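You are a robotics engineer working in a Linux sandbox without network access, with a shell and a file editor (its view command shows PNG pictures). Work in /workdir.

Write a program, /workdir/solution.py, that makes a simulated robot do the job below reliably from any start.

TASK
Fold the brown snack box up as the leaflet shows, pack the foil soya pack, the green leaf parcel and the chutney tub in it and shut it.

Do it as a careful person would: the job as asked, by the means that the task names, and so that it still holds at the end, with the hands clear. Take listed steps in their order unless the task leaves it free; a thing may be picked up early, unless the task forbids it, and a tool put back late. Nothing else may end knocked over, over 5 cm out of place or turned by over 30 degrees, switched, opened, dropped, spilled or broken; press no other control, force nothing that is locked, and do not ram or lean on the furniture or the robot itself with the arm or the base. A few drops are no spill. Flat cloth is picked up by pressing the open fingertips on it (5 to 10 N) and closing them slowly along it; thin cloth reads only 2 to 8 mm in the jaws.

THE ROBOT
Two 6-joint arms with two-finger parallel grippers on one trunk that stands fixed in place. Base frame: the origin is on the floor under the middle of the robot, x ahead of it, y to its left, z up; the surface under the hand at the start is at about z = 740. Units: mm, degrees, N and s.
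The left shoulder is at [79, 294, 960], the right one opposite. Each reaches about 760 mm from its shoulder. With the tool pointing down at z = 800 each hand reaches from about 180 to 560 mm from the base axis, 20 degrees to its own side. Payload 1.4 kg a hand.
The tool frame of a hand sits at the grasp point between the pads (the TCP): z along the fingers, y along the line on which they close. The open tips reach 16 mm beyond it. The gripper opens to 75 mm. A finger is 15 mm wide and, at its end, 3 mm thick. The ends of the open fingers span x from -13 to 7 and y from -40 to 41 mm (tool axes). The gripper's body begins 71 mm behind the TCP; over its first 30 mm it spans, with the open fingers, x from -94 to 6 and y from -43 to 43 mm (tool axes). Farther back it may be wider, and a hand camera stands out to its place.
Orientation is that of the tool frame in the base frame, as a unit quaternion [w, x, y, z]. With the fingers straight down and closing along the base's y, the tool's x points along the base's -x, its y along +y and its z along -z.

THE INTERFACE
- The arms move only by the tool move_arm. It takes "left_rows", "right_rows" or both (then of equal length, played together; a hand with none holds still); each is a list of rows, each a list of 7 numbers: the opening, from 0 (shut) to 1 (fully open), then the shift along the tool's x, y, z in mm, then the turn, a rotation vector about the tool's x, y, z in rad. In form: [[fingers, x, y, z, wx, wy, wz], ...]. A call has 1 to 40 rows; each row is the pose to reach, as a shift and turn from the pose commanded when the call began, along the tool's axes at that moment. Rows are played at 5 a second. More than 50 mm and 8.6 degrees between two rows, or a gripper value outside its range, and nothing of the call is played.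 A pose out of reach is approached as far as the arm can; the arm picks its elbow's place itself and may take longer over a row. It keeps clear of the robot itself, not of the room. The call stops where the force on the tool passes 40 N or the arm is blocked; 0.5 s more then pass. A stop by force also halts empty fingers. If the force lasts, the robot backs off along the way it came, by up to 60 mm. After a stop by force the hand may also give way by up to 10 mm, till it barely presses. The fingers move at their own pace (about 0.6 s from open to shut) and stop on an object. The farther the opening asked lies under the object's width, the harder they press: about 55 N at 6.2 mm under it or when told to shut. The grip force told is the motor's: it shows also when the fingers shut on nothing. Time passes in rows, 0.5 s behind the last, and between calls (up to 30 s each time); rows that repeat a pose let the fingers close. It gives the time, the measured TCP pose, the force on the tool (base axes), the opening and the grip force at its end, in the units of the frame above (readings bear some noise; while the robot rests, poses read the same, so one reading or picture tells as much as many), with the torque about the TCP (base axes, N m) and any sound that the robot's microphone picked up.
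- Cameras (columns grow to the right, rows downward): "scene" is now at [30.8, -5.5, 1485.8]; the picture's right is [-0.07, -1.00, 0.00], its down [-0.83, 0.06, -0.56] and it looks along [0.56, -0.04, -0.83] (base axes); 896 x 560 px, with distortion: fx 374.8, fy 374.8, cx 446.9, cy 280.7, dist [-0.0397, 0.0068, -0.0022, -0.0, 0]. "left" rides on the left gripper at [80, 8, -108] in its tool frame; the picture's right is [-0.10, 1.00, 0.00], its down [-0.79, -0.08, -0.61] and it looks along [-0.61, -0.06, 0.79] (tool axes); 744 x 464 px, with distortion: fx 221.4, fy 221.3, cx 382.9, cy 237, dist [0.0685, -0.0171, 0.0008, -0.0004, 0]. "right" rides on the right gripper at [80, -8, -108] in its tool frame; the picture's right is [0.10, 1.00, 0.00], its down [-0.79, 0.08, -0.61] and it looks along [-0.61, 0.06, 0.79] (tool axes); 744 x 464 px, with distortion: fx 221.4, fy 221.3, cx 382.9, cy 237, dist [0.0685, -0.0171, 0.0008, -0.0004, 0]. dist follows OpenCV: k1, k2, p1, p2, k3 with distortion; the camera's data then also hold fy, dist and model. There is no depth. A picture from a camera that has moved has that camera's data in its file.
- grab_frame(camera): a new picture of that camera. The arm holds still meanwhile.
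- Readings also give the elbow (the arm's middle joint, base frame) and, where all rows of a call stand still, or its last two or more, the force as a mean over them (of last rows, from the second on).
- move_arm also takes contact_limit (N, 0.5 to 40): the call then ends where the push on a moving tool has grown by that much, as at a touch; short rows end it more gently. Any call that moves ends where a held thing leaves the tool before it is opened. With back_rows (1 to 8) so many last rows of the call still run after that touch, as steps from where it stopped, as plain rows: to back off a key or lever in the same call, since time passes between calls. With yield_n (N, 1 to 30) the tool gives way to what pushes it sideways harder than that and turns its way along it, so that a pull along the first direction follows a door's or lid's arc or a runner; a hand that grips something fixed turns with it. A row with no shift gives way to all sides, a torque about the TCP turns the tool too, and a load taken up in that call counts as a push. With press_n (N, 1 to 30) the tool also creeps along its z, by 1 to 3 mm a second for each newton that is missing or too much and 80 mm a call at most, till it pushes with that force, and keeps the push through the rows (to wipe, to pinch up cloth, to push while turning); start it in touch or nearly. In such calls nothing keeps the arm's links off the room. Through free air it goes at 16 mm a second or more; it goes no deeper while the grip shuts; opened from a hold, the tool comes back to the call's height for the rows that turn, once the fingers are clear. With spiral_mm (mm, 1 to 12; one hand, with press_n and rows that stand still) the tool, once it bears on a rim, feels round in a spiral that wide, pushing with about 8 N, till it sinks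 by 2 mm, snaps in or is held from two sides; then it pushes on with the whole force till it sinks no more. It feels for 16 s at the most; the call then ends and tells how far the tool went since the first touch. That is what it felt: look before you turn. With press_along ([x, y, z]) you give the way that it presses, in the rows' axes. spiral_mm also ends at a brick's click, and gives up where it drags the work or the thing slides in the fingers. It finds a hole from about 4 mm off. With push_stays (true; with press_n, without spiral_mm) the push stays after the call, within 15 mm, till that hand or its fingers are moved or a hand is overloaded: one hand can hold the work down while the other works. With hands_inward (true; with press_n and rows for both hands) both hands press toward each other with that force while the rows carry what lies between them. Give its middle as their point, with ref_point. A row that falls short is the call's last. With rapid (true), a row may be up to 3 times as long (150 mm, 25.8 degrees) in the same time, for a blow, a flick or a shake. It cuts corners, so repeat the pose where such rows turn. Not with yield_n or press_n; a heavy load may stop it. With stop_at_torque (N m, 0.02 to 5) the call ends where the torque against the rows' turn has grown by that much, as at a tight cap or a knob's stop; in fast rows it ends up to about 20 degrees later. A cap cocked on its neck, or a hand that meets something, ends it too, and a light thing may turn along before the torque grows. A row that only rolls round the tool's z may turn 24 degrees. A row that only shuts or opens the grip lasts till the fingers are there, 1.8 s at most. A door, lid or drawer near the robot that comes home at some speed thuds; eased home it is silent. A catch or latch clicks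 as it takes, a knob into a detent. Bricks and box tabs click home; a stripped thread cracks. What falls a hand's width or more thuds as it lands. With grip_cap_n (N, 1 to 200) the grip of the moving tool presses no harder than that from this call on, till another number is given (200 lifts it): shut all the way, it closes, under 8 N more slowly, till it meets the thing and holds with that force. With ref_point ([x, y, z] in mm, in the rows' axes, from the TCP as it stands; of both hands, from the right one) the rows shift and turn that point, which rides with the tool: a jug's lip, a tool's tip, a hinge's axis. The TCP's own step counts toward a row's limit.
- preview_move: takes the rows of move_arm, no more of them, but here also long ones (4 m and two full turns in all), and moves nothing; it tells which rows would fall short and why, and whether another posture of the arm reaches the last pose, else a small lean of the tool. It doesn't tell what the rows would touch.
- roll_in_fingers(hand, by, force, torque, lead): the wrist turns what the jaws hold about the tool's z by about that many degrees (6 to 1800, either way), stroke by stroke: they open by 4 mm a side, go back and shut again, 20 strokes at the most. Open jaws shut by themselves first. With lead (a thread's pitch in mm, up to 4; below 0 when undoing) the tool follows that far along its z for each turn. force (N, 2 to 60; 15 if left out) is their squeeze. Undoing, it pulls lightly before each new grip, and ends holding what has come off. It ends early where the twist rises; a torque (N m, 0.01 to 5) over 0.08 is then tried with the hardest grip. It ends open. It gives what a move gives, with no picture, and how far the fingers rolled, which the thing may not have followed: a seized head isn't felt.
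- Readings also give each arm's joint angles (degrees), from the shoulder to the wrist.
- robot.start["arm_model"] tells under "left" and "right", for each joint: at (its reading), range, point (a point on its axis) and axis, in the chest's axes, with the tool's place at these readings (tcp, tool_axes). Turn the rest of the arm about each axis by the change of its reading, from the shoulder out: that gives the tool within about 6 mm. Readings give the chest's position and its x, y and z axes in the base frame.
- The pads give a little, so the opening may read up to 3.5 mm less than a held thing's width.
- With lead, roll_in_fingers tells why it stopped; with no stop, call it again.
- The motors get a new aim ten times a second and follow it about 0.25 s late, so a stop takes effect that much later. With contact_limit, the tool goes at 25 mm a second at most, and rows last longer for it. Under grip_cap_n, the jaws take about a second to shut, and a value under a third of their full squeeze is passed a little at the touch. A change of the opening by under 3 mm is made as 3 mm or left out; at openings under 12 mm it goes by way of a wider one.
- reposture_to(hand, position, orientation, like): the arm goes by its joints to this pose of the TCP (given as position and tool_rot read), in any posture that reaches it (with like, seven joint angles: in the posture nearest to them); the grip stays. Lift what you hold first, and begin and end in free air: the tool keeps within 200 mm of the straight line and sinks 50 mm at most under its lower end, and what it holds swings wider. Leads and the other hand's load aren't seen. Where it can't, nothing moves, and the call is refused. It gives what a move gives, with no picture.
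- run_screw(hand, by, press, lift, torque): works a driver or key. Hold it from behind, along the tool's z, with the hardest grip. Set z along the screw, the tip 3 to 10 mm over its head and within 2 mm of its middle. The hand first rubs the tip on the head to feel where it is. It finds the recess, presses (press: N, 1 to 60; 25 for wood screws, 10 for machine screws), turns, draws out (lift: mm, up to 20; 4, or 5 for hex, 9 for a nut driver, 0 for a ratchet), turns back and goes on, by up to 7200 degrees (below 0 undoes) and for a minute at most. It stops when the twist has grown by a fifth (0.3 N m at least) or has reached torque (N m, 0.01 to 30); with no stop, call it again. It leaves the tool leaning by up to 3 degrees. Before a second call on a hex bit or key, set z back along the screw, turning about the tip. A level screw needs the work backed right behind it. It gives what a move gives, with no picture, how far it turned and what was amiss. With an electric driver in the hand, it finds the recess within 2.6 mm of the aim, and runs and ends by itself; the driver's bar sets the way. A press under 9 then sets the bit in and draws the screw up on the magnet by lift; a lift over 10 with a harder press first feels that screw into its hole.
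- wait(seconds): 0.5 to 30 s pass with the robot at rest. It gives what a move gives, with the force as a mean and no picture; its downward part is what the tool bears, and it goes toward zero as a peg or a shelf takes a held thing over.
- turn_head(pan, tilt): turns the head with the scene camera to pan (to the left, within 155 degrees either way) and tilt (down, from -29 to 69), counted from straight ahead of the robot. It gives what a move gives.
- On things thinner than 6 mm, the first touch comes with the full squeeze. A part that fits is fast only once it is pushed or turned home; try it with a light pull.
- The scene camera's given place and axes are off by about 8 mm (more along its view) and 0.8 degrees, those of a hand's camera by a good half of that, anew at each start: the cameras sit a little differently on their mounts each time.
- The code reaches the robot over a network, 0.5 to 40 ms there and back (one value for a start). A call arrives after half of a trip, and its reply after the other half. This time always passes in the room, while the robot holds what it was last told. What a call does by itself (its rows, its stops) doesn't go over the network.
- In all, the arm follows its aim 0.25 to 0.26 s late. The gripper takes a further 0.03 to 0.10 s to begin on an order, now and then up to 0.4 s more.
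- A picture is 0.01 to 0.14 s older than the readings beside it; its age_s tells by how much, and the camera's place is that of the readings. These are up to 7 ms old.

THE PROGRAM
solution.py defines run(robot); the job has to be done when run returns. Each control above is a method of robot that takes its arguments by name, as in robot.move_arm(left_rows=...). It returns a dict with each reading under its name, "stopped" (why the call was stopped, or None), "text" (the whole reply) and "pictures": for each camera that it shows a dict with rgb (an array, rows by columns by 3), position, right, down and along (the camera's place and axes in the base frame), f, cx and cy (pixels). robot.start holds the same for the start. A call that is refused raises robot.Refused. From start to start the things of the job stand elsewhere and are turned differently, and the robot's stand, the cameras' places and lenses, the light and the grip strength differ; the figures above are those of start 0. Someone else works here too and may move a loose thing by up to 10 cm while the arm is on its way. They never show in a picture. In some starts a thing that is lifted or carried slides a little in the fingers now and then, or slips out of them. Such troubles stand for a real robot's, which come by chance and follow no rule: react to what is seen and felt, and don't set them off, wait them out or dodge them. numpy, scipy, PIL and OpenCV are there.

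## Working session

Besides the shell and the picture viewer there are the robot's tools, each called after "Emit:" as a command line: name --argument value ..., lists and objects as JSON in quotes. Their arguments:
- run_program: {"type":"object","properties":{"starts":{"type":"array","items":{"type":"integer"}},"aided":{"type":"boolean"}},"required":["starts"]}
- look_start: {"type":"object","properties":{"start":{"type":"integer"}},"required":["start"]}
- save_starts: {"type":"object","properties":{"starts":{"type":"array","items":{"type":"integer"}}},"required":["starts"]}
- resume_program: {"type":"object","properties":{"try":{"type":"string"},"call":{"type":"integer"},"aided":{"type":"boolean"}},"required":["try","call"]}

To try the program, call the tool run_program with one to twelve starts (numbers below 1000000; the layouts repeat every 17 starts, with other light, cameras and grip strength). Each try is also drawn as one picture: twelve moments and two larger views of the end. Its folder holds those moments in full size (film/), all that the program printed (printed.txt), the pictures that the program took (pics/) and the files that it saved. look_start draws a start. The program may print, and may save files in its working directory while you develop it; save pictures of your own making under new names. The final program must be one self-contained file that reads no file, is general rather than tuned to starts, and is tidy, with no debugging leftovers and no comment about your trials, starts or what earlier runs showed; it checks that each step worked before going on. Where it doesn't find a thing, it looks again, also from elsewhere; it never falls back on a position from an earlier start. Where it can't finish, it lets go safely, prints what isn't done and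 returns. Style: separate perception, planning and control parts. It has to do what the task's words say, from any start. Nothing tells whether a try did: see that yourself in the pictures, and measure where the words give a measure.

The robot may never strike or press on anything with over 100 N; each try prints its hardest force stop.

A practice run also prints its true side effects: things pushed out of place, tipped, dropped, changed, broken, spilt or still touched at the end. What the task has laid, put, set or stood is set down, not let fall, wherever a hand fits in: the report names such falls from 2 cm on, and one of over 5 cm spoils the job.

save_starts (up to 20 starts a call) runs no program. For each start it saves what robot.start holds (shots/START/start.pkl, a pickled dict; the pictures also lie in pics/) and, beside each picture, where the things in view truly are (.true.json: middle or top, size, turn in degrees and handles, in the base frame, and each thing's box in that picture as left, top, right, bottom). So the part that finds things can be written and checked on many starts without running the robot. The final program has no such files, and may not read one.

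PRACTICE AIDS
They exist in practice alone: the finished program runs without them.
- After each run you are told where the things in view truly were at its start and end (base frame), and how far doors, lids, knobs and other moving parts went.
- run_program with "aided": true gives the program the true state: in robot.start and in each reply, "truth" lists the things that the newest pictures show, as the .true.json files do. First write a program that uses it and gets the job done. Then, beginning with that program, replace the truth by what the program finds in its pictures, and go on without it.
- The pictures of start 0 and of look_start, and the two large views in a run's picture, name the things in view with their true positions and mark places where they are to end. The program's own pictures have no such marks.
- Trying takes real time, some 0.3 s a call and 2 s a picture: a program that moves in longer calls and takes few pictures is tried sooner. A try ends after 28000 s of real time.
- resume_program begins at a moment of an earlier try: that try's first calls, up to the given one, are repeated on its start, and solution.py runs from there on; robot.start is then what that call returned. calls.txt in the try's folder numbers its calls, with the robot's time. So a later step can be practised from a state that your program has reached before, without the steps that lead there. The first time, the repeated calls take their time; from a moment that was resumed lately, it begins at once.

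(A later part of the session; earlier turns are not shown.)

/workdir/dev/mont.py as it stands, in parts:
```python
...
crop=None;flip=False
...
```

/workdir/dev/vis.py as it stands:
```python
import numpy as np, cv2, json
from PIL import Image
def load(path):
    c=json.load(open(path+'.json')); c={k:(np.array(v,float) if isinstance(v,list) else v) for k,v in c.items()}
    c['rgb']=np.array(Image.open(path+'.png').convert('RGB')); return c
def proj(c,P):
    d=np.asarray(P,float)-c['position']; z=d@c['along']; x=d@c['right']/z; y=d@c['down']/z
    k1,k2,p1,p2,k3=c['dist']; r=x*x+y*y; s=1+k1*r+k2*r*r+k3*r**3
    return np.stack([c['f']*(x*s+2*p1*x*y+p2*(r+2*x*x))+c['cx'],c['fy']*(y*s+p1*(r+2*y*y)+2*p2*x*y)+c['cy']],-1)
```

```bash
cd /workdir; cat src/e_job.py
```

```text
# ======================================================================================
# The job
# ======================================================================================

class Job:
    def __init__(self, robot):
        self.arms = Arms(robot)
        self.scene = None
        self.box = None
        self.blocks = []

    def room(self, hand=None, keep_clear=None):
        if hand:
            other = HANDS[hand == "left"]
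            keep_clear = arm_balls(other, self.arms[other].aim)
        return Room({h: self.arms[h].calibration for h in HANDS}, self.box, self.blocks, keep_clear)

    def allowed(self, hand, aim):
        return self.room(hand).clearance(hand, aim) > 15

    def reach(self, hand, aim):
        arm = self.arms[hand]
        arm.trim = np.zeros(3)
        self.arms.play({hand: plan_transit(hand, arm.aim, aim, self.room(hand))})

    def park(self, *hands):
        for hand in hands:
            if np.linalg.norm(self.arms[hand].aim.place - parking(hand).place) > 1:
                self.reach(hand, parking(hand))
                self.arms.jump(hand, parking(hand))

    def find_blank(self):
        picture = self.arms.picture("scene")
        camera = self.scene or picture.given
        self.box = Box(match_blank(picture, camera))
        found = locate_camera(picture, self.box.pose.inverse() @ camera, (8, 8, 8, 0.8, 0.8, 1.5), (10, 6, 4, 2, 2))
        self.scene = self.box.pose @ found[0]

    def calibrate(self, hand, count):
        arm = self.arms[hand]
        shots = []
        for aim in plan_views(hand, self.box.pose, count, self.allowed):
            self.reach(hand, aim)
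            arm.learn_friction()
            shots.append((arm.q, self.arms.picture(hand)))
        self.reach(hand, parking(hand))
        calibration = arm.calibration
        calibration.mount = locate_mount([picture for _, picture in shots],
                                         arm_chain(hand, shots[0][0])[0].inverse() @ shots[0][1].given)
        calibration.views = []
        for q, picture in shots:
            found = locate_camera(picture, self.box.pose.inverse() @ calibration.camera(q))
            if found:
                calibration.add_view(q, self.box.pose @ found[0], found[1])

    def pry(self, name, hands=HANDS):
        """Lift a panel by its edge: one fingertip holds its parent down, the other pad carries the edge."""
        panel, box = PANELS[name], self.box
        rest, length = box.angles[name], panel.length
        inset = min(68 - length * cos(rest), 30)

        def straddle(grip, press, opening=JAW_SPAN):
            return grip.aim(box, (opening / 2 + 1.5 - inset, CARD / 2), 87.5, opening, (0, 0, -press), grip.tip())

        def leaned(grip, lean, opening):
            return grip.aim(box, (-inset, CARD), 90 + lean, opening, (0, 0, -29), grip.tip(opening / 2 + 1.5))

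        options = [(grip.cost * 2 + (45 - lean) * 1.5, grip.hand,
                    [(straddle(grip, 0), None, [name]), (straddle(grip, 0).backed(60), None, [name]),
                     (leaned(grip, lean, JAW_SPAN).backed(40), None, [name]), (leaned(grip, lean, 55), None, [name])],
                    (grip, lean))
                   for grip in grips(name, hands, (0, -12, 12, -24, 24), (0, -35, 35)) for lean in (45, 40, 35, 30, 24)]
        grip, lean = self.room().best(options)
        say('pry', gs(grip), lean)
        hand, arm, crease = grip.hand, self.arms[grip.hand], box.crease(name)
        self.park(HANDS[hand == "left"])
        self.reach(hand, straddle(grip, 0).backed(length * sin(rest) + 22))
        self.arms.settle(hand, along=crease.R[:, 0])
        self.arms.go(hand, *straddle(grip, 28).landing(), step=14)
        width = inset - 1.5 + length * cos(rest)
        self.arms.go(hand, straddle(grip, 28, width).but(opening=0), hold=3, grip_cap_n=16 if rest < 8 else 12)
        route = []
        for step in np.linspace(0, lean, 5)[1:]:
            rise = min(0.9, sin(rest) + inset / length * sin(step))
            route.append(leaned(grip, step, inset * cos(step) + length * np.sqrt(1 - rise**2) - 3).but(opening=0))
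        with suppress(Slipped):
            self.arms.go(hand, *route, turn=4, step=8)
        tr('pried', arm.width, crease.R.T @ arm.miss())
        eased = arm.aim.but(place=arm.pose(grip.tip(arm.width / 2 + 1.5)), point=grip.tip(arm.width / 2 + 1.5), force=-7 * Z)
        free = eased.relaxed(point=grip.tip(JAW_SPAN / 2 + 1.5), opening=JAW_SPAN)
        with suppress(Slipped):
            self.arms.go(hand, eased, step=14)
        self.arms.go(hand, free.shifted(4 * Z), free.backed(40).shifted(15 * Z), step=14)
        self.look()

    def crease_over(self, name, hands=HANDS, inset=46):
        box = self.box

        def stroke(grip, lean, opening, push=0):
            return grip.aim(box, (-inset, CARD), 90 + lean, opening, (-push, 0, -27), grip.tip(opening / 2 + 1.5))

        options = [(grip.cost * 2 + (45 - lean) / 3, grip.hand,
                    [(stroke(grip, 0, JAW_SPAN), None, [name]), (stroke(grip, 0, JAW_SPAN).backed(70), None, [name]),
                     (stroke(grip, lean, 45, 4), None, [name]), (stroke(grip, lean, 10), None, [name])], (grip, lean))
                   for grip in grips(name, hands, (0, -12, 12, -24, 24), (0, -35, 35)) for lean in (45, 38, 32)]
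        grip, lean = self.room().best(options)
        say('over', gs(grip), lean)
        hand, arm, crease = grip.hand, self.arms[grip.hand], box.crease(name)
        self.park(HANDS[hand == "left"])
        self.reach(hand, stroke(grip, 0, JAW_SPAN).backed(72))
        self.arms.settle(hand, along=crease.R[:, 0])
        self.arms.go(hand, *stroke(grip, 0, JAW_SPAN).landing(), step=14, grip_cap_n=25)
        self.arms.go(hand, *[stroke(grip, share * lean, JAW_SPAN - 22 * share, 3 * share) for share in np.linspace(0, 1, 8)[1:]])
        tr('leaned', arm.width, crease.R.T @ arm.miss())
        self.arms.go(hand, *[stroke(grip, lean, opening, min(5, opening / 6)) for opening in (46, 39, 32, 25, 18, 12, 7)])
        tr('over', arm.width, crease.R.T @ arm.miss())
        back = [stroke(grip, lean, opening).relaxed().shifted(5 * Z) for opening in (20, 35, 50, 65)]
        with suppress(Slipped):
            self.arms.go(hand, arm.aim.but(force=-12 * Z))
        self.arms.go(hand, *back, stroke(grip, 10, JAW_SPAN).backed(8), stroke(grip, 10, JAW_SPAN).backed(72))
        self.look()

    def pinch_plan(self, name, hands, peaks, radius, tilts, alongs, slack, room):
        box, rest = self.box, self.box.angles[name]
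        touching = [name, PANELS[name].parent] + [n for n in PANELS if PANELS[n].parent == name]
        options = []
        for grip in grips(name, hands, tilts, alongs):
            for peak in peaks:
                for lead in slack:
                    start, leave = rest + lead, 0.56 * peak
                    steps = [(grip.pinch(box, angle, radius), box.folded({name: angle}), touching)
                             for angle in np.linspace(peak, start, 5)]
                    steps += [(grip.pinch(box, angle, radius, 50).backed(55), box.folded({name: at}), touching)
                              for angle, at in ((start, rest), (leave, leave))]
                    options.append((grip.cost + (peaks[0] - peak) * 1.5 + lead / 5, grip.hand, steps, (grip, start, peak)))
        return room.best(options)

    def pinch_fold(self, plan, radius, press, moment, seconds):
        grip, start, peak = plan
        say('pinch', gs(grip), start, peak)
        hand, box, name = grip.hand, self.box, grip.name
        opening = min(JAW_SPAN, 30 + 2 * PANELS[name].length * sin(start - box.angles[name]))
        self.reach(hand, grip.pinch(box, start, radius, opening).backed(55))
        self.arms.go(hand, grip.pinch(box, start, radius, opening), step=12)
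        self.arms.settle(hand, tolerance=2.5)
        self.arms.go(hand, grip.pinch(box, start, radius), hold=5, grip_cap_n=40)
        tr('gripped', self.arms[hand].width)
        self.arms.go(hand, *[grip.pinch(box, angle, radius, 0, press, moment * (angle - start) / (peak - start))
                             for angle in np.linspace(start, peak, 9)[1:]])
        tr('peak', self.arms[hand].miss(), self.arms[hand].force)
        if seconds:
            self.arms.robot.wait(seconds=seconds)
        leave = 0.56 * peak
        self.arms.go(hand, *[grip.pinch(box, leave + share * (peak - leave), radius, 0, press * share, moment * share)
                             for share in (0.75, 0.5, 0.25, 0)])
        free = grip.pinch(box, leave, radius, 30)
        self.arms.go(hand, free, free, free.backed(55), step=14)
        self.look()

    def raise_side(self, name):
        for _ in range(6):
            plan = self.box.angles[name] > 22 and self.pinch_plan(
                name, HANDS, (155, 150, 145, 140, 130), 24, range(-45, 46, 15), (0, -35, 35), (8, 20), self.room())
            if plan:
                self.park(HANDS[plan[0].hand == "left"])
                return self.pinch_fold(plan, 24, 9, 0.3, 6)
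            self.pry(name)

    def hold(self, hand, spots, press, keep_clear=None):
        options = []
        for rank, (u, v) in enumerate(spots):
            for lean in (25, 10, 40):
                for swing in (25, 0, 50, -25):
                    for roll in (180, 90, -90):
                        heading = SIDE[hand] * (90 + swing)
                        aim = Aim(self.box.pose((u, v, CARD)), attitude(heading + roll, lean, heading), 14, -press * Z)
                        aim = aim.but(point=lowest_corner(aim))
                        options.append((3 * rank + abs(lean - 25) / 5 + abs(swing - 20) / 20 + 3 * (roll != 180), hand,
                                        [(at, None, ()) for at in (aim, aim.relaxed().shifted(70 * Z))], aim))
        aim = self.room(keep_clear=keep_clear).best(options, 20)
        self.reach(hand, aim.relaxed().shifted(70 * Z))
        self.arms.go(hand, *aim.landing(), step=16)

    def let_go(self, *hands):
        here = {hand: self.arms[hand].unloaded() for hand in hands}
        self.arms.move({hand: [aim, aim.shifted(70 * Z)] for hand, aim in here.items()}, step=14)

    def fold_ears(self, end):
        hand, holder = HANDS if end == "front" else HANDS[::-1]
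        self.park(hand)
        self.hold(holder, [(0, -230), (0, -280)] if end == "front" else [(0, 175), (0, 120)], 12)
        for name in (f"left {end} ear", f"right {end} ear"):
            down = -np.sign(self.box.crease(name).R[2, 1])
            tilts = [down * tilt for tilt in (90, 75, 105, 60)]
            plan = self.pinch_plan(name, [hand], (162, 155, 145, 135), 40, tilts, (-8 * down,), (0, 20), self.room(hand))
            self.pinch_fold(plan, 40, 3, 0.1, 12 if end == "front" else 0)
        self.let_go(holder)

    def roll_plan(self, grip):
        box, rest = self.box, self.box.angles
        frame = box.crease("front wall", grip.along).inverse()

        def pushing(wall, top, inner, radius, angle, opening, push, pull):
            face = frame @ box.folded({"front wall": wall, "wall top": top, "inner wall": inner}).placement("inner wall")
            place = face((0, INNER_V + radius, 0))[::2]
            return grip.aim(box, place, angle, opening, face.R @ [0, pull, push], grip.tip(opening / 2 + 2))

        wall, top, inner = rest["front wall"], rest["wall top"], rest["inner wall"]
        edge = frame(box.corners("inner wall"))[:, 0].max()
        route = [grip.aim(box, (edge + out, 0), 48, 0, (0, 0, -1.5), grip.tip(-3)) for out in (14, -4)]
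        for share in np.linspace(0, 1, 8)[1:]:
            load = min(2.5 * share, 1)
            route.append(pushing(wall + share * (90 - wall), top + 12 * load, inner + 18 * load, max(30, 46 - 32 * share),
                                 45 + 35 * share, 0, 2.5 * load, 0))
        route += [pushing(90, 15, 60, 30, 85, 35, 5, 1), pushing(88, 18, 85, 32, 85, 70, 6, 1), pushing(88, 20, 115, 34, 88, 70, 8, 3)]
        return route

    def roll_front_wall(self):
        names = ["front wall", "wall top", "inner wall"]
        options = []
        for grip in grips("front wall", ["left"], (0, -15, 15), (0, 35, -35)):
            route = self.roll_plan(grip)
            options.append((grip.cost, "left", [(aim, None, names) for aim in route], (grip, route)))
        grip, route = self.room().best(options)
        say('roll', gs(grip))
        self.park("left")
        self.hold("right", [(0, -30), (0, -50)], 25, np.vstack([arm_balls("left", aim) for aim in route]))
        self.arms.go("left", self.arms["left"].aim.but(opening=0), grip_cap_n=200)
        self.reach("left", route[0].relaxed().shifted(40 * Z))
        self.arms.settle("left")
        tr('ready', self.arms["left"].width)
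        self.arms.go("left", *route[0].landing(), step=10)
        C = self.box.crease("front wall")
        holding = self.arms["right"].aim
        for aim in route[1:]:
            self.arms.move({"left": [aim], "right": [holding.but(force=holding.force - 0.6 * aim.force * [1, 1, 0])]}, step=10)
            tr('roll', C.inverse()(aim.place), C.R.T @ self.arms["left"].miss(), C.R.T @ self.arms["left"].push(aim.point))
        mark('rolled')
        for opening, reach, height, press in ((45, 26, 32, 4), (30, 22, 28, 4), (18, 13, 26, 3), (0, 5, 26, 2)):
            aim = grip.aim(self.box, (-reach, height), 90, opening, (0, 0, -press), grip.tip(opening / 2))
            self.arms.move({"left": [aim], "right": [holding]}, hold=2, grip_cap_n=60)
            tr('squeeze', self.arms["left"].width, C.R.T @ self.arms["left"].miss())
        mark('squeezed')
        for cap in (12, 18):
            self.arms.go("left", aim.but(opening=18), hold=3)
            tr('eased', self.arms["left"].width, C.R.T @ self.arms["left"].miss())
            for press in (12, 22, 32):
                self.arms.go("left", aim.but(force=-press * Z), hold=3, grip_cap_n=cap)
                tr('drag', cap, press, self.arms["left"].width, C.R.T @ self.arms["left"].miss(), self.arms["left"].force)
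        self.look()

    def move_box(self, goal):
        box, options = self.box, []
        stations = [Box(box.pose.nudged(share * box.pose.step_to(goal)), box.angles) for share in np.linspace(0, 1, 4)]
        for name in ("left side", "right side"):
            angle = box.angles[name]
            if angle > 50:
                for grip in grips(name, HANDS, (0, -20, 20, -40, 40), (0, -45, 45)):
                    steps = [(grip.pinch(at, angle, 24, 30).backed(up), at, [name]) for at in stations for up in (0, 55)]
                    options.append((grip.cost, grip.hand, steps, grip))
        grip = self.room().best(options)
        say('move', gs(grip))
        hand, angle = grip.hand, box.angles[grip.name]
        self.park(HANDS[hand == "left"])
        self.reach(hand, grip.pinch(box, angle, 24, 30).backed(55))
        self.arms.go(hand, grip.pinch(box, angle, 24, 30), step=12)
        self.arms.go(hand, grip.pinch(box, angle, 24), hold=5, grip_cap_n=40)
        free = grip.pinch(stations[-1], angle, 24, 30)
        self.arms.go(hand, *[grip.pinch(at, angle, 24) for at in stations[1:] + stations[-1:]], step=14, turn=3)
        self.arms.go(hand, free, free, free.backed(55), step=14)
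        self.look()
```

```bash
cd /workdir; cat dev/dbg.py; echo ------; cat dev/x8.py; echo ------; cat dev/x9.py; echo -----; cat dev/x6.py; echo ----; cat dev/build.py; echo ----; cat dev/S.py; echo; cat dev/L; cat dev/t6.py; ls dev; ls
```

```text
import pickle,base64,zlib,traceback,time
np.set_printoptions(precision=1,suppress=True,linewidth=200)
SH={'right side':'RS','left side':'LS','right front ear':'RFE','left front ear':'LFE','right back ear':'RBE','left back ear':'LBE','front wall':'FW','wall top':'WT','inner wall':'IW','back wall':'BW','lid':'LID','right lid wing':'RW','left lid wing':'LW','lid flap':'FL'}
class Spy:
    def __init__(s,r,n=0):
        s.r=r;s.start=r.start;s.Refused=r.Refused;s.n=n;s.T={};s.fresh={};s.log=[];s.job=None;s.see(r.start);s.f=open('log.txt','w')
    def see(s,r):
        for t in r.get('truth',[]):
            k=t['name'].replace('brown snack box ','');k=SH.get(k,k);s.T[k]=t;s.fresh[k]=s.n
    def __getattr__(s,k):
        def f(**kw):
            r=getattr(s.r,k)(**kw);s.n+=1;s.see(r)
            for a,v in r.items():
                if not a.startswith(('left_','right_','chest','head','left joints','right joints')) and a not in('text','t','truth','pictures','stops so far') and not a.startswith('stopped in') and v: say('!',a,v)
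            s.log.append((s.n,k,{a:v for a,v in r.items() if a not in('pictures','text')}))
            return r
        return f
def say(*a,quiet=False):
    t=' '.join(f'{x:.1f}' if isinstance(x,float) else str(x) for x in (SPY.n,)+a)
    print(t,file=SPY.f,flush=True)
def ang(k): return SPY.T[k]['now'] if k in SPY.T else float('nan')
def angs(*ks): return ' '.join(f"{k}={ang(k):.0f}{'' if SPY.fresh.get(k)==SPY.n else '?'}" for k in (ks or SH.values()) if ks or abs(ang(k))>.9)
LAST={}
def changed():
    o=[]
    for k in SH.values():
        if k in SPY.T and abs(ang(k)-LAST.get(k,0))>1.5: LAST[k]=ang(k);o.append(f'{k}={ang(k):.0f}')
    return ' '.join(o)
def gs(g): return f'{g.hand} {g.name} y{g.yaw} t{g.tilt:.0f} a{g.along:.0f}'
def tbox():
    b=SPY.T['brown snack box'];return on_table(*b['centre'][:2],b['yaw']+180)
def tr(*a):
    b=SPY.T.get('brown snack box');P=b and getattr(SPY.job,'G',Pose())@tbox();say(*a,b and '@(%d,%d,%d,%d,t%d)'%(*P.p[:2],b['centre'][2],P.yaw,b['tilt']),changed())
def enc(o):
    if isinstance(o,Spy): return ('@spy',)
    if isinstance(o,np.ndarray): return o
    if type(o).__name__ in globals() and hasattr(o,'__dict__'): return ('@obj',type(o).__name__,enc(vars(o)))
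    if isinstance(o,dict): return {k:enc(v) for k,v in o.items()}
    if type(o) in(list,tuple): return type(o)(enc(v) for v in o)
    return o
def dec(o):
    if type(o) is tuple and o and isinstance(o[0],str):
        if o[0]=='@spy': return SPY
        if o[0]=='@obj': x=object.__new__(globals()[o[1]]);x.__dict__.update(dec(o[2]));return x
    if isinstance(o,dict): return {k:dec(v) for k,v in o.items()}
    if type(o) in(list,tuple): return type(o)(dec(v) for v in o)
    return o
def mark(name):
    pickle.dump((SPY.n,enc(SPY.job),SPY.T),open(f'state_{name}.pkl','wb'));say('mark',name)
KEY={k.replace('lid ',''):v for k,v in SH.items()}
def tB(job): return Box(job.G@tbox(),{k:ang(v) for k,v in KEY.items() if v in SPY.T})
def record(job,cams=('scene','left','right')):
    V=[]
    for c in cams:
        p=SPY.grab_frame(camera=c)['pictures'][c]
        V.append((c,p,enc(job.scene if c=='scene' else job.arms[c].calibration.camera(job.arms[c].q))))
    pickle.dump(dict(views=V,true=enc(tB(job)),fresh={k:SPY.n-v for k,v in SPY.fresh.items()},prior=enc(job.box),aims={h:enc(job.arms[h].aim) for h in HANDS}),open(f'look_{SPY.n:04d}.pkl','wb'))
def true_items(job):
    job.blocks=job.blocks[:1]+[(job.G@Pose(t['centre'],rotation(Z,t['yaw'])),np.array(t['size'])/2+3) for k,t in SPY.T.items() if k in('foil soya pack','green leaf parcel','chutney tub')]
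def true_look(job,*a,**k):
    record(job,['scene']+[h for h in HANDS if abs(job.arms[h].aim.place[1])!=430]);job.box=tB(job);true_items(job);tr('look')
def run(robot):
    global SPY
    if STATE:
        n,j,T=pickle.loads(zlib.decompress(base64.b64decode(STATE)));SPY=Spy(robot,n);SPY.T={**T,**SPY.T};job=dec(j)
    else: SPY=Spy(robot);job=Job(SPY)
    SPY.job=job
    try: experiment(job)
    except Exception as e: say(repr(e),[f'{f.name}:{f.line[:60]}' for f in traceback.extract_tb(e.__traceback__)[1:6]])
    pickle.dump(SPY.log,open('log.pkl','wb'));tr('end');mark('end')
------
Job.look=true_look
def plan(job,grip):
    box=job.box;frame = box.crease("front wall", grip.along).inverse()
    def pushing(wall, top, inner, radius, angle, opening, push, pull):
        face = frame @ box.folded({"front wall": wall, "wall top": top, "inner wall": inner}).placement("inner wall")
        place = face((0, INNER_V + radius, 0))[::2]
        return grip.aim(box, place, angle, opening, face.R @ [0, pull, push], grip.tip(opening / 2 + 2))
    route = [grip.aim(box, (111 + out, 2), 48, 0, (0, 0, 0), grip.tip(-3)) for out in (10, -14)]
    for share in np.linspace(0, 1, 8)[1:]:
        route.append(pushing(share*90, 10, 8, max(28, 40 - 24 * share),45 + 35 * share, 0, 3, 0))
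    route += [pushing(90, 35, 15, 28, 85, 20, 7, 1),pushing(90, 60, 15, 28, 85, 35, 7, 1), pushing(88, 88, 15, 30, 85, 70, 7, 1), pushing(88, 90, 45, 32, 88, 70, 9, 3)]
    return route
def experiment(job):
    self=job;A=job.arms;true_items(job);box=job.box
    grip=Grip('left','front wall',-90,-15,30);route=plan(job,grip)
    name='left side';angle=box.angles[name]
    keep=np.vstack([arm_balls("left", aim) for aim in route])
    g=job.room(keep_clear=keep).best([(g.cost,'right',[(g.pinch(box,angle,24,30,press).backed(up) if up else g.pinch(box,angle,24,30,press),None,[name]) for up,press in((0,20),(55,0))],g) for g in grips(name,['right'],(0,-20,20,-40,40),(0,-45,45))])
    say(gs(g))
    A.go('left',A['left'].aim.but(opening=0),grip_cap_n=200)
    job.reach('left',route[0].shifted(40*Z));A.go('left',route[0],step=12);A.settle('left')
    job.reach('right',g.pinch(box,angle,24,30).backed(55));A.go('right',g.pinch(box,angle,24,30),step=12);A.settle('right')
    A.go('right',g.pinch(box,angle,24),hold=5,grip_cap_n=50)
    A.go('right',g.pinch(box,angle-8,24).shifted(32*Z),step=10);tr('lifted',SPY.T['IW']['centre']);record(job)
    A.go('left',route[1],step=8);tr('under')
    holding=g.pinch(box,90,24,0,20,0.1)
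    A.move({'left':[route[2]],'right':[g.pinch(box,90,24)]},step=8);A.go('right',holding);tr('down');mark('down')
    C = self.box.crease("front wall")
    for aim in route[2:]:
        self.arms.move({"left": [aim], "right": [holding.but(force=holding.force - 0.6 * aim.force * [1, 1, 0])]}, step=10)
        tr('roll', C.inverse()(aim.place), C.R.T @ self.arms["left"].miss(), C.R.T @ self.arms["left"].push(aim.point))
    mark('rolled')
    for opening, reach, height, press in ((45, 28, 30, 6), (30, 22, 26, 6), (18, 13, 24, 6), (0, 5, 24, 8)):
        aim = grip.aim(self.box, (-reach, height), 90, opening, (0, 0, -press), grip.tip(opening / 2))
        self.arms.move({"left": [aim], "right": [holding]}, hold=2, grip_cap_n=40)
        tr('squeeze', self.arms["left"].width, C.R.T @ self.arms["left"].miss())
    mark('squeezed');record(job)
    A.go('left',aim.relaxed(opening=30),hold=4);tr('opened')
------
Job.look=true_look
def lock(box,tilt,turn,opening,height,push,press,along=10):
    R=rotation(X,-tilt)@attitude(-90-turn)
    inner=np.array([6,-opening/2,16.]);outer=np.array([0,opening/2,16.])
    down=-press*Z
    return Aim((-8.5,along,height),R,opening,push*X+down,inner,np.cross(R@(outer-inner),down)/1000).within(box.crease('front wall'))
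def route(box):
    return [lock(box,25,0,30,22,4,0,20),lock(box,30,0,60,28,6,0),lock(box,32,30,75,29,8,0),lock(box,32,60,75,30,10,0),lock(box,32,81,70,30,12,0),lock(box,30,81,62,30,14,0),lock(box,30,81,62,26,14,2)]
def experiment(job):
    self=job;A=job.arms;job.box=box=tB(job);C=box.crease('front wall')
    a=A['right'].unloaded().but(opening=30);A.go('right',a,a,a,a.backed(60),step=14)
    job.hold('right',[(0,-50),(0,-65)],28,np.vstack([arm_balls("left", aim) for aim in route(box)]));tr('held');mark('held')
    job.box=box=tB(job);C=box.crease('front wall')
    holding=A['right'].aim
    for aim in route(box):
        self.arms.move({"left": [aim], "right": [holding.but(force=holding.force - 0.6 * aim.force * [1, 1, 0])]}, step=10)
        tr('turn', C.R.T @ self.arms["left"].miss(),ang('FW'),ang('WT'),ang('IW'))
    mark('turned');record(job)
    for p in (8,14,20,26,31):
        A.go('left',lock(box,30,81,62,26,14,p),hold=3);tr('press',p,C.R.T @ self.arms["left"].miss(),A['left'].force,ang('FW'),ang('WT'),ang('IW'))
    record(job);mark('pressed')
    A.go('left',lock(box,30,81,60,30,5,0));A.move({'left':[lock(box,30,81,60,36,0,0).shifted(C.R@[-20,0,0])],'right':[holding]},step=10);tr('off')
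-----
Job.look=true_look
def experiment(job):
    A=job.arms;job.box=box=tB(job);C=box.crease('front wall')
    a=A['left'].unloaded();A.go('left',a.shifted(C.R@[-4,0,8]),a.shifted(C.R@[-15,0,15]),a.shifted(C.R@[-15,0,70]),step=10)
    job.let_go('right');job.park('left','right');job.look();mark('locked')
    for h,(u,v),att in (('left',(0,50),attitude(180)),('left',(0,-20),attitude(0)),('left',(0,20),attitude(-60,40,120)),('right',(0,-230),attitude(60,45,-120))):
        job.box=tB(job)
        aim=Aim(job.box.pose((u,v,3)),att,40);aim=aim.but(point=lowest_corner(aim))
        if job.room(h).clearance(h,aim.but(force=-36*Z),None,())<0: say('skip');continue
        job.park(HANDS[h=='left']);job.reach(h,aim.shifted(70*Z));A.go(h,*aim.but(force=-20*Z).landing(),step=14)
        try:
            for p in (24,27,30,32,34,36,38):
                A.go(h,aim.but(force=-p*Z),hold=4);arm=A[h];s=arm_chain(h,arm.q)[0].step_to(arm.command)
                last=(h,p,np.linalg.norm(s[:3]),np.linalg.norm(s[3:]),arm.strain,arm.force)
        except Stopped: pass
        say(*last);job.let_go(h)
----
import sys,glob,base64,zlib,pickle,os
# build.py experiment.py [try mark]
os.chdir('/workdir')
s=''.join(open(f).read() for f in sorted(glob.glob('src/?_*.py')))
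if len(sys.argv)>1:
    st=None
    if len(sys.argv)>2:
        d=glob.glob(f'runs/{sys.argv[2]}*')[0];b=open(f'{d}/state_{sys.argv[3]}.pkl','rb').read();st=base64.b64encode(zlib.compress(b));print(d,'call',pickle.loads(b)[0])
    s+=open('dev/dbg.py').read()+f'\nSTATE={st!r}\n'+open('dev/'+sys.argv[1]).read()
compile(s,'solution.py','exec');open('solution.py','w').write(s)
----
import glob,pickle,json,sys,time
exec(compile(''.join(open(f).read() for f in sorted(glob.glob('/workdir/src/?_*.py'))),'/workdir/solution.py','exec'))
from PIL import Image
np.set_printoptions(precision=1,suppress=True,linewidth=200)
def loadpic(path):
    c=json.load(open(path+'.json'));c['rgb']=np.array(Image.open(path+'.png').convert('RGB'));return Picture(c)
def dec(o):
    if type(o) is tuple and o and isinstance(o[0],str):
        if o[0]=='@spy': return None
        if o[0]=='@obj': x=object.__new__(globals()[o[1]]);x.__dict__.update(dec(o[2]));return x
    if isinstance(o,dict): return {k:dec(v) for k,v in o.items()}
    if type(o) in(list,tuple): return type(o)(dec(v) for v in o)
    return o
def state(run,name): return dec(pickle.load(open(glob.glob(f'/workdir/runs/{run}*/state_{name}.pkl')[0],'rb'))[1])

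#!/bin/bash
d=$(ls -d /workdir/runs/* | sort | tail -1); echo $d; cat $d/log.txt
from S import *
j=state('050','locked');R=j.room();R.blocks=[]
def plan(box,name,hands,peaks=(158,152,146,135,120),leans=(0,)):
    rest=box.angles[name];touching=[name]
    bw=box.angles['back wall'];options=[]
    lo,hi=np.sort(PANELS[name].crease.inverse()(PANELS[name].corners)[PANELS[name].crease.inverse()(PANELS[name].corners)[:,0]>40][:,1])
    for hand in hands:
      for tilt in range(-90,91,15):
        for yaw in (90,-90):
          for along in ({(lo+hi)/2,lo+8,hi-8} if abs(tilt)<40 else {lo+8 if tilt>0 else hi-8}):
            g=Grip(hand,name,yaw,tilt,along)
            if R.clearance(hand,g.pinch(box,rest,36,40).backed(50),box,touching)<0 or R.clearance(hand,g.pinch(box,rest,36),box,touching)<0: continue
            for peak in peaks:
              for d in leans:
                def steps(g=g,peak=peak,d=d):
                    for s in (1,.75,.5,.25):
                        b=box.folded({name:rest+s*(peak-rest),'back wall':bw+s*d});yield g.pinch(b,rest+s*(peak-rest),36),b,touching
                options.append(((160-peak)*3+abs(d)/10,hand,steps(),(g,peak,d)))
    return R.best(options,6)
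if __name__=='__main__':
  A={**j.box.angles,'back wall':52}
  for th in(-30,0,30,60,90):
    print('th',th)
    for x in(460,400,340):
        row=[]
        for y in(100,0,-100):
            b=Box(on_table(x,y,th),A);s=[]
            for n in('right wing','left wing','flap'):
                p=plan(b,n,HANDS,leans=(0,-30,30));s.append('   .       ' if p is None else '%s%d t%3d%+2d'%(p[0].hand[0],p[1],p[0].tilt,p[2]/10))
            row.append(' '.join(s))
        print(x,' | '.join(row),flush=True)
L
S.py
build.py
cal.pkl
cal.py
cal2.py
cal3.pkl
cal3.py
cal4.py
dbg.py
e1.py
e2.py
e3.py
e4.py
e5.py
e6.py
fake.py
fing.py
lg.py
lib0.py
log.pkl
maps.py
mont.py
outl.py
pnp.py
shots.pkl
t1.py
t2.py
t3.py
t4.py
t5.py
t6.py
vis.py
x1.py
x2.py
x3.py
x4.py
x5.py
x6.py
x7.py
x8.py
x9.py
dev
pics
runs
shots
solution.py
src
start0
```

View /workdir/start0/pics/000_scene.png

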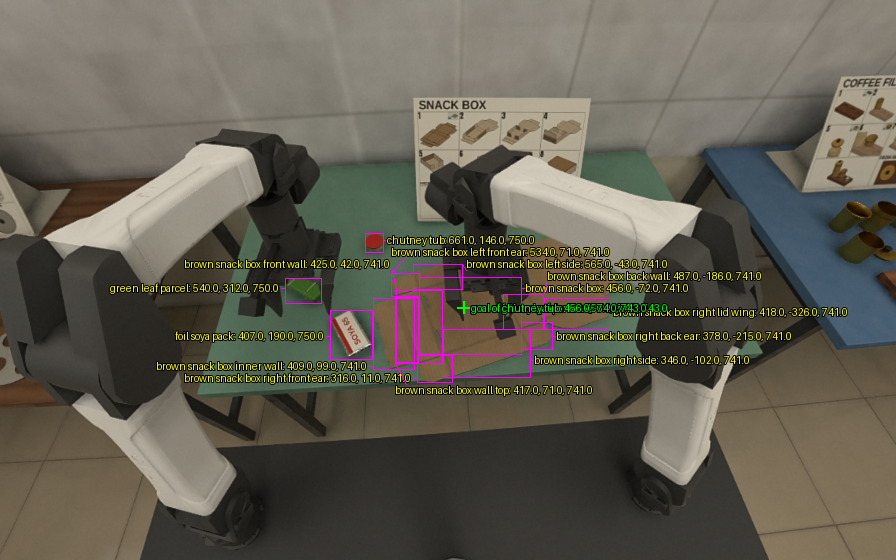

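```bash
cd /workdir; ls pics | head -50; ls runs | head -60; ls runs/050*/ runs/050*/pics runs/002*/pics | head -60; cat shots/0/pics/*scene*.true.json | head -c 4000
```

```text
a.png
b.png
m0.png
m1.png
002_start4
003_start1
004_start1
005_start1
006_start1
007_start1
008_start1
009_start4
010_start4
011_start4
012_start1
012_start13
012_start7
013_start14
013_start31
014_start16
015_start16
016_start16
017_start16
018_start16
019_start16
020_start16
021_start6
022_start6
023_start6
024_start6
025_start6
026_start6
027_start6
028_start6
029_start6
030_start6
031_start6
032_start6
033_start6
034_start6
035_start6
036_start6
037_start6
038_start6
039_start6
040_start6
041_start6
042_start6
043_start6
044_start6
045_start6
046_start6
047_start6
048_start6
049_start6
050_start6
runs/002_start4/pics:
000_left.json
000_left.png
000_right.json
000_right.png
000_scene.json
000_scene.png
004_scene.json
004_scene.png
006_right.json
006_right.png
008_right.json
008_right.png
011_right.json
011_right.png
013_right.json
013_right.png
015_right.json
015_right.png
018_right.json
018_right.png
020_right.json
020_right.png
022_right.json
022_right.png
060_left.json
060_left.png
061_right.json
061_right.png
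062_scene.json
062_scene.png

runs/050_start6/:
calls.txt
film
film.png
log.pkl
log.txt
look_0276.pkl
pics
printed.txt
solution.py
state_end.pkl
state_locked.pkl

runs/050_start6/pics:
320_scene.json
320_scene.png
{"time_s": 0.0, "things": [{"name": "brown snack box", "centre": [456.0, -72.0, 741.0], "size": [173.0, 183.0, 3.0], "yaw": -165.0, "tilt": 0, "foot_top_z": [740.0, 743.0], "box": [419, 277, 521, 354]}, {"name": "foil soya pack", "centre": [407.0, 190.0, 750.0], "size": [106.0, 54.0, 21.0], "yaw": 29.0, "tilt": 0, "foot_top_z": [740.0, 761.0], "box": [330, 310, 372, 359]}, {"name": "brown snack box inside", "top": [456.0, -74.0, 743.0], "size": [146.0, 146.0], "yaw": -165.0}, {"name": "green leaf parcel", "centre": [540.0, 312.0, 750.0], "size": [110.0, 40.0, 21.0], "yaw": 55.0, "tilt": 0, "foot_top_z": [740.0, 761.0], "box": [285, 278, 321, 303]}, {"name": "chutney tub", "centre": [661.0, 146.0, 750.0], "size": [48.0, 48.0, 21.0], "yaw": -19.0, "tilt": 0, "foot_top_z": [740.0, 761.0], "box": [365, 233, 383, 252]}, {"name": "brown snack box right side", "centre": [346.0, -102.0, 741.0], "moves": "turns", "axis": [-0.26, 0.96, 0.0], "pivot": [372.0, -95.0, 741.0], "now": 0.0, "shut_open": [90.0, 0.0], "box": [443, 329, 530, 377]}, {"name": "brown snack box right front ear", "centre": [316.0, 11.0, 741.0], "handles": [[314.0, 34.0, 741.0]], "moves": "turns", "axis": [0.96, 0.26, 0.0], "pivot": [323.0, -17.0, 741.0], "now": -0.0, "shut_open": [90.0, 0.0], "box": [417, 355, 452, 382]}, {"name": "brown snack box right back ear", "centre": [378.0, -215.0, 741.0], "handles": [[388.0, -236.0, 741.0]], "moves": "turns", "axis": [-0.96, -0.26, 0.0], "pivot": [369.0, -187.0, 741.0], "now": 0.0, "shut_open": [90.0, 0.0], "box": [521, 322, 552, 349]}, {"name": "brown snack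 box front wall", "centre": [425.0, 42.0, 741.0], "moves": "turns", "axis": [0.96, 0.26, 0.0], "pivot": [432.0, 16.0, 741.0], "now": -0.0, "shut_open": [90.0, 0.0], "box": [396, 290, 442, 363]}, {"name": "brown snack box inner wall", "centre": [409.0, 99.0, 741.0], "handles": [[404.0, 116.0, 741.0]], "moves": "turns", "axis": [0.96, 0.26, 0.0], "pivot": [416.0, 74.0, 741.0], "now": -0.0, "shut_open": [90.0, 0.0], "box": [373, 298, 414, 369]}, {"name": "brown snack box wall top", "centre": [417.0, 71.0, 741.0], "moves": "turns", "axis": [0.96, 0.26, 0.0], "pivot": [418.0, 67.0, 741.0], "now": -0.0, "shut_open": [90.0, 0.0], "box": [395, 297, 418, 362]}, {"name": "brown snack box back wall", "centre": [487.0, -186.0, 741.0], "moves": "turns", "axis": [-0.96, -0.26, 0.0], "pivot": [480.0, -161.0, 741.0], "now": -0.0, "shut_open": [90.0, 0.0], "box": [503, 294, 543, 329]}, {"name": "brown snack box left side", "centre": [565.0, -43.0, 741.0], "moves": "turns", "axis": [0.26, -0.96, 0.0], "pivot": [539.0, -50.0, 741.0], "now": 0.0, "shut_open": [90.0, 0.0], "box": [413, 264, 462, 289]}, {"name": "brown snack box left front ear", "centre": [534.0, 71.0, 741.0], "handles": [[518.0, 90.0, 741.0]], "moves": "turns", "axis": [0.96, 0.26, 0.0], "pivot": [542.0, 43.0, 741.0], "now": -0.0, "shut_open": [90.0, 0.0], "box": [391, 273, 419, 296]}, {"name": "brown snack box right lid wing", "centre": [418.0, -326.0, 741.0], "handles": [[406.0, -342.0, 741.0]], "moves": "turns", "axis": [-0.26, 0.96, 0.0], "pivot": [437.0, -317.0, 741.0], "now": 0.0, "shut_open": [90.0, 0.0], "box": [544, 298, 609, 329]}, {"name": "brown snack box left back ear", "centre": [596.0, -156.0, 741.0], "handles": [[591.0, -181.0, 741.0]], "moves": "turns", "axis": [-0.96, -0.26, 0.0], "pivot": [589.0, -128.0, 741.0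], "now": 0.0, "shut_open": [90.0, 0.0]}]}
```

```bash
cd /workdir; cat dev/mont.py; python - <<'E'
from PIL import Image
im=Image.open('runs/050_start6/pics/320_scene.png');print(im.size)
im.crop((250,60,750,420)).resize((1500,1080),Image.LANCZOS).save('pics/a.png')
E
```

```text
import sys
from PIL import Image, ImageDraw
# usage: mont.py out cols scale [crop=l,t,r,b] [flip] files...
out,cols,sc=sys.argv[1],int(sys.argv[2]),float(sys.argv[3]); fs=sys.argv[4:]
crop=None;flip=False
while fs[0].startswith('crop=') or fs[0]=='flip':
    if fs[0]=='flip': flip=True
    else: crop=tuple(map(int,fs[0][5:].split(',')))
    fs=fs[1:]
ims=[]
for f in fs:
    im=Image.open(f).convert('RGB')
    if crop: im=im.crop(crop)
    if flip: im=im.rotate(180)
    im=im.resize((int(im.width*sc),int(im.height*sc)),Image.LANCZOS)
    ImageDraw.Draw(im).text((3,3),f.split('/')[-1][:-4],fill=(255,255,0))
    ims.append(im)
W=max(i.width for i in ims);H=max(i.height for i in ims)
M=Image.new('RGB',(W*cols,H*((len(ims)+cols-1)//cols)))
for k,i in enumerate(ims): M.paste(i,((k%cols)*W,(k//cols)*H))
M.save(out)
(896, 560)
```

View /workdir/pics/a.png

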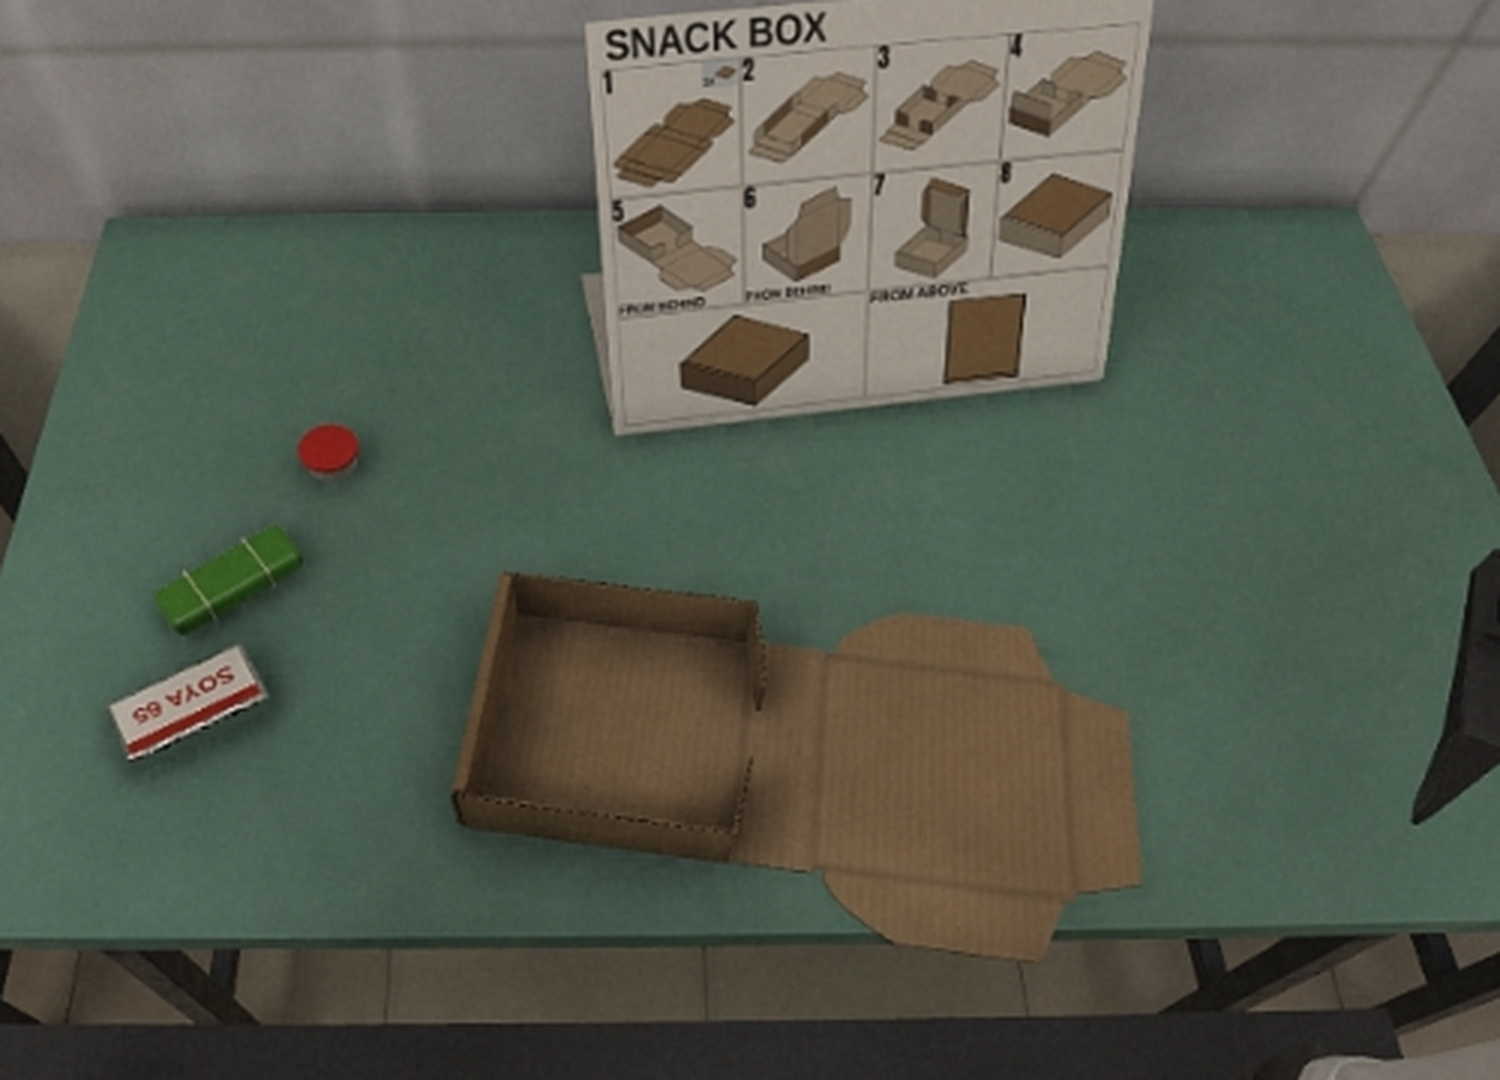

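```bash
cd /workdir; cat dev/maps.py; python -c "
from PIL import Image
for f in ('m0','m1'): print(Image.open(f'pics/{f}.png').size)"
```

```text
from lib0 import *
from vis import *
ims=[];S=0.34
for s in range(17):
    c=load(f'../shots/{s}/pics/000_scene')
    x,y=np.meshgrid(np.arange(900,50,-1/S),np.arange(550,-750,-1/S),indexing='ij')
    m=proj(c,np.stack([x,y,x*0+741],-1)).astype(np.float32)
    im=cv2.remap(c['rgb'],m[...,0],m[...,1],cv2.INTER_LINEAR)
    for a in range(200,801,200):
        for b in range(-600,401,200): cv2.drawMarker(im,(int((550-b)*S),int((900-a)*S)),(255,255,0) if (a,b)==(400,0) else (0,0,255),cv2.MARKER_CROSS,7)
    cv2.putText(im,str(s),(3,20),0,.7,(255,0,0),2)
    ims.append(im)
    for cam in('scene','left','right'):
        for t in json.load(open(f'../shots/{s}/pics/000_{cam}.true.json'))['things']:
            if 'leafl' in t['name']: print(s,t)
ims+=[ims[0]*0]*3
Image.fromarray(np.vstack([np.hstack(ims[i:i+4]) for i in range(0,20,4)])).save('../pics/a.png')
L=pickle.load(open('../runs/010_start4/log.pkl','rb'))
for x in pickle.load(open('cal.pkl','rb'))[13]:
    for t in x['truth']:
        if 'leafl' in t['name']: print(t);break
(1636, 510)
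(1791, 1119)
```

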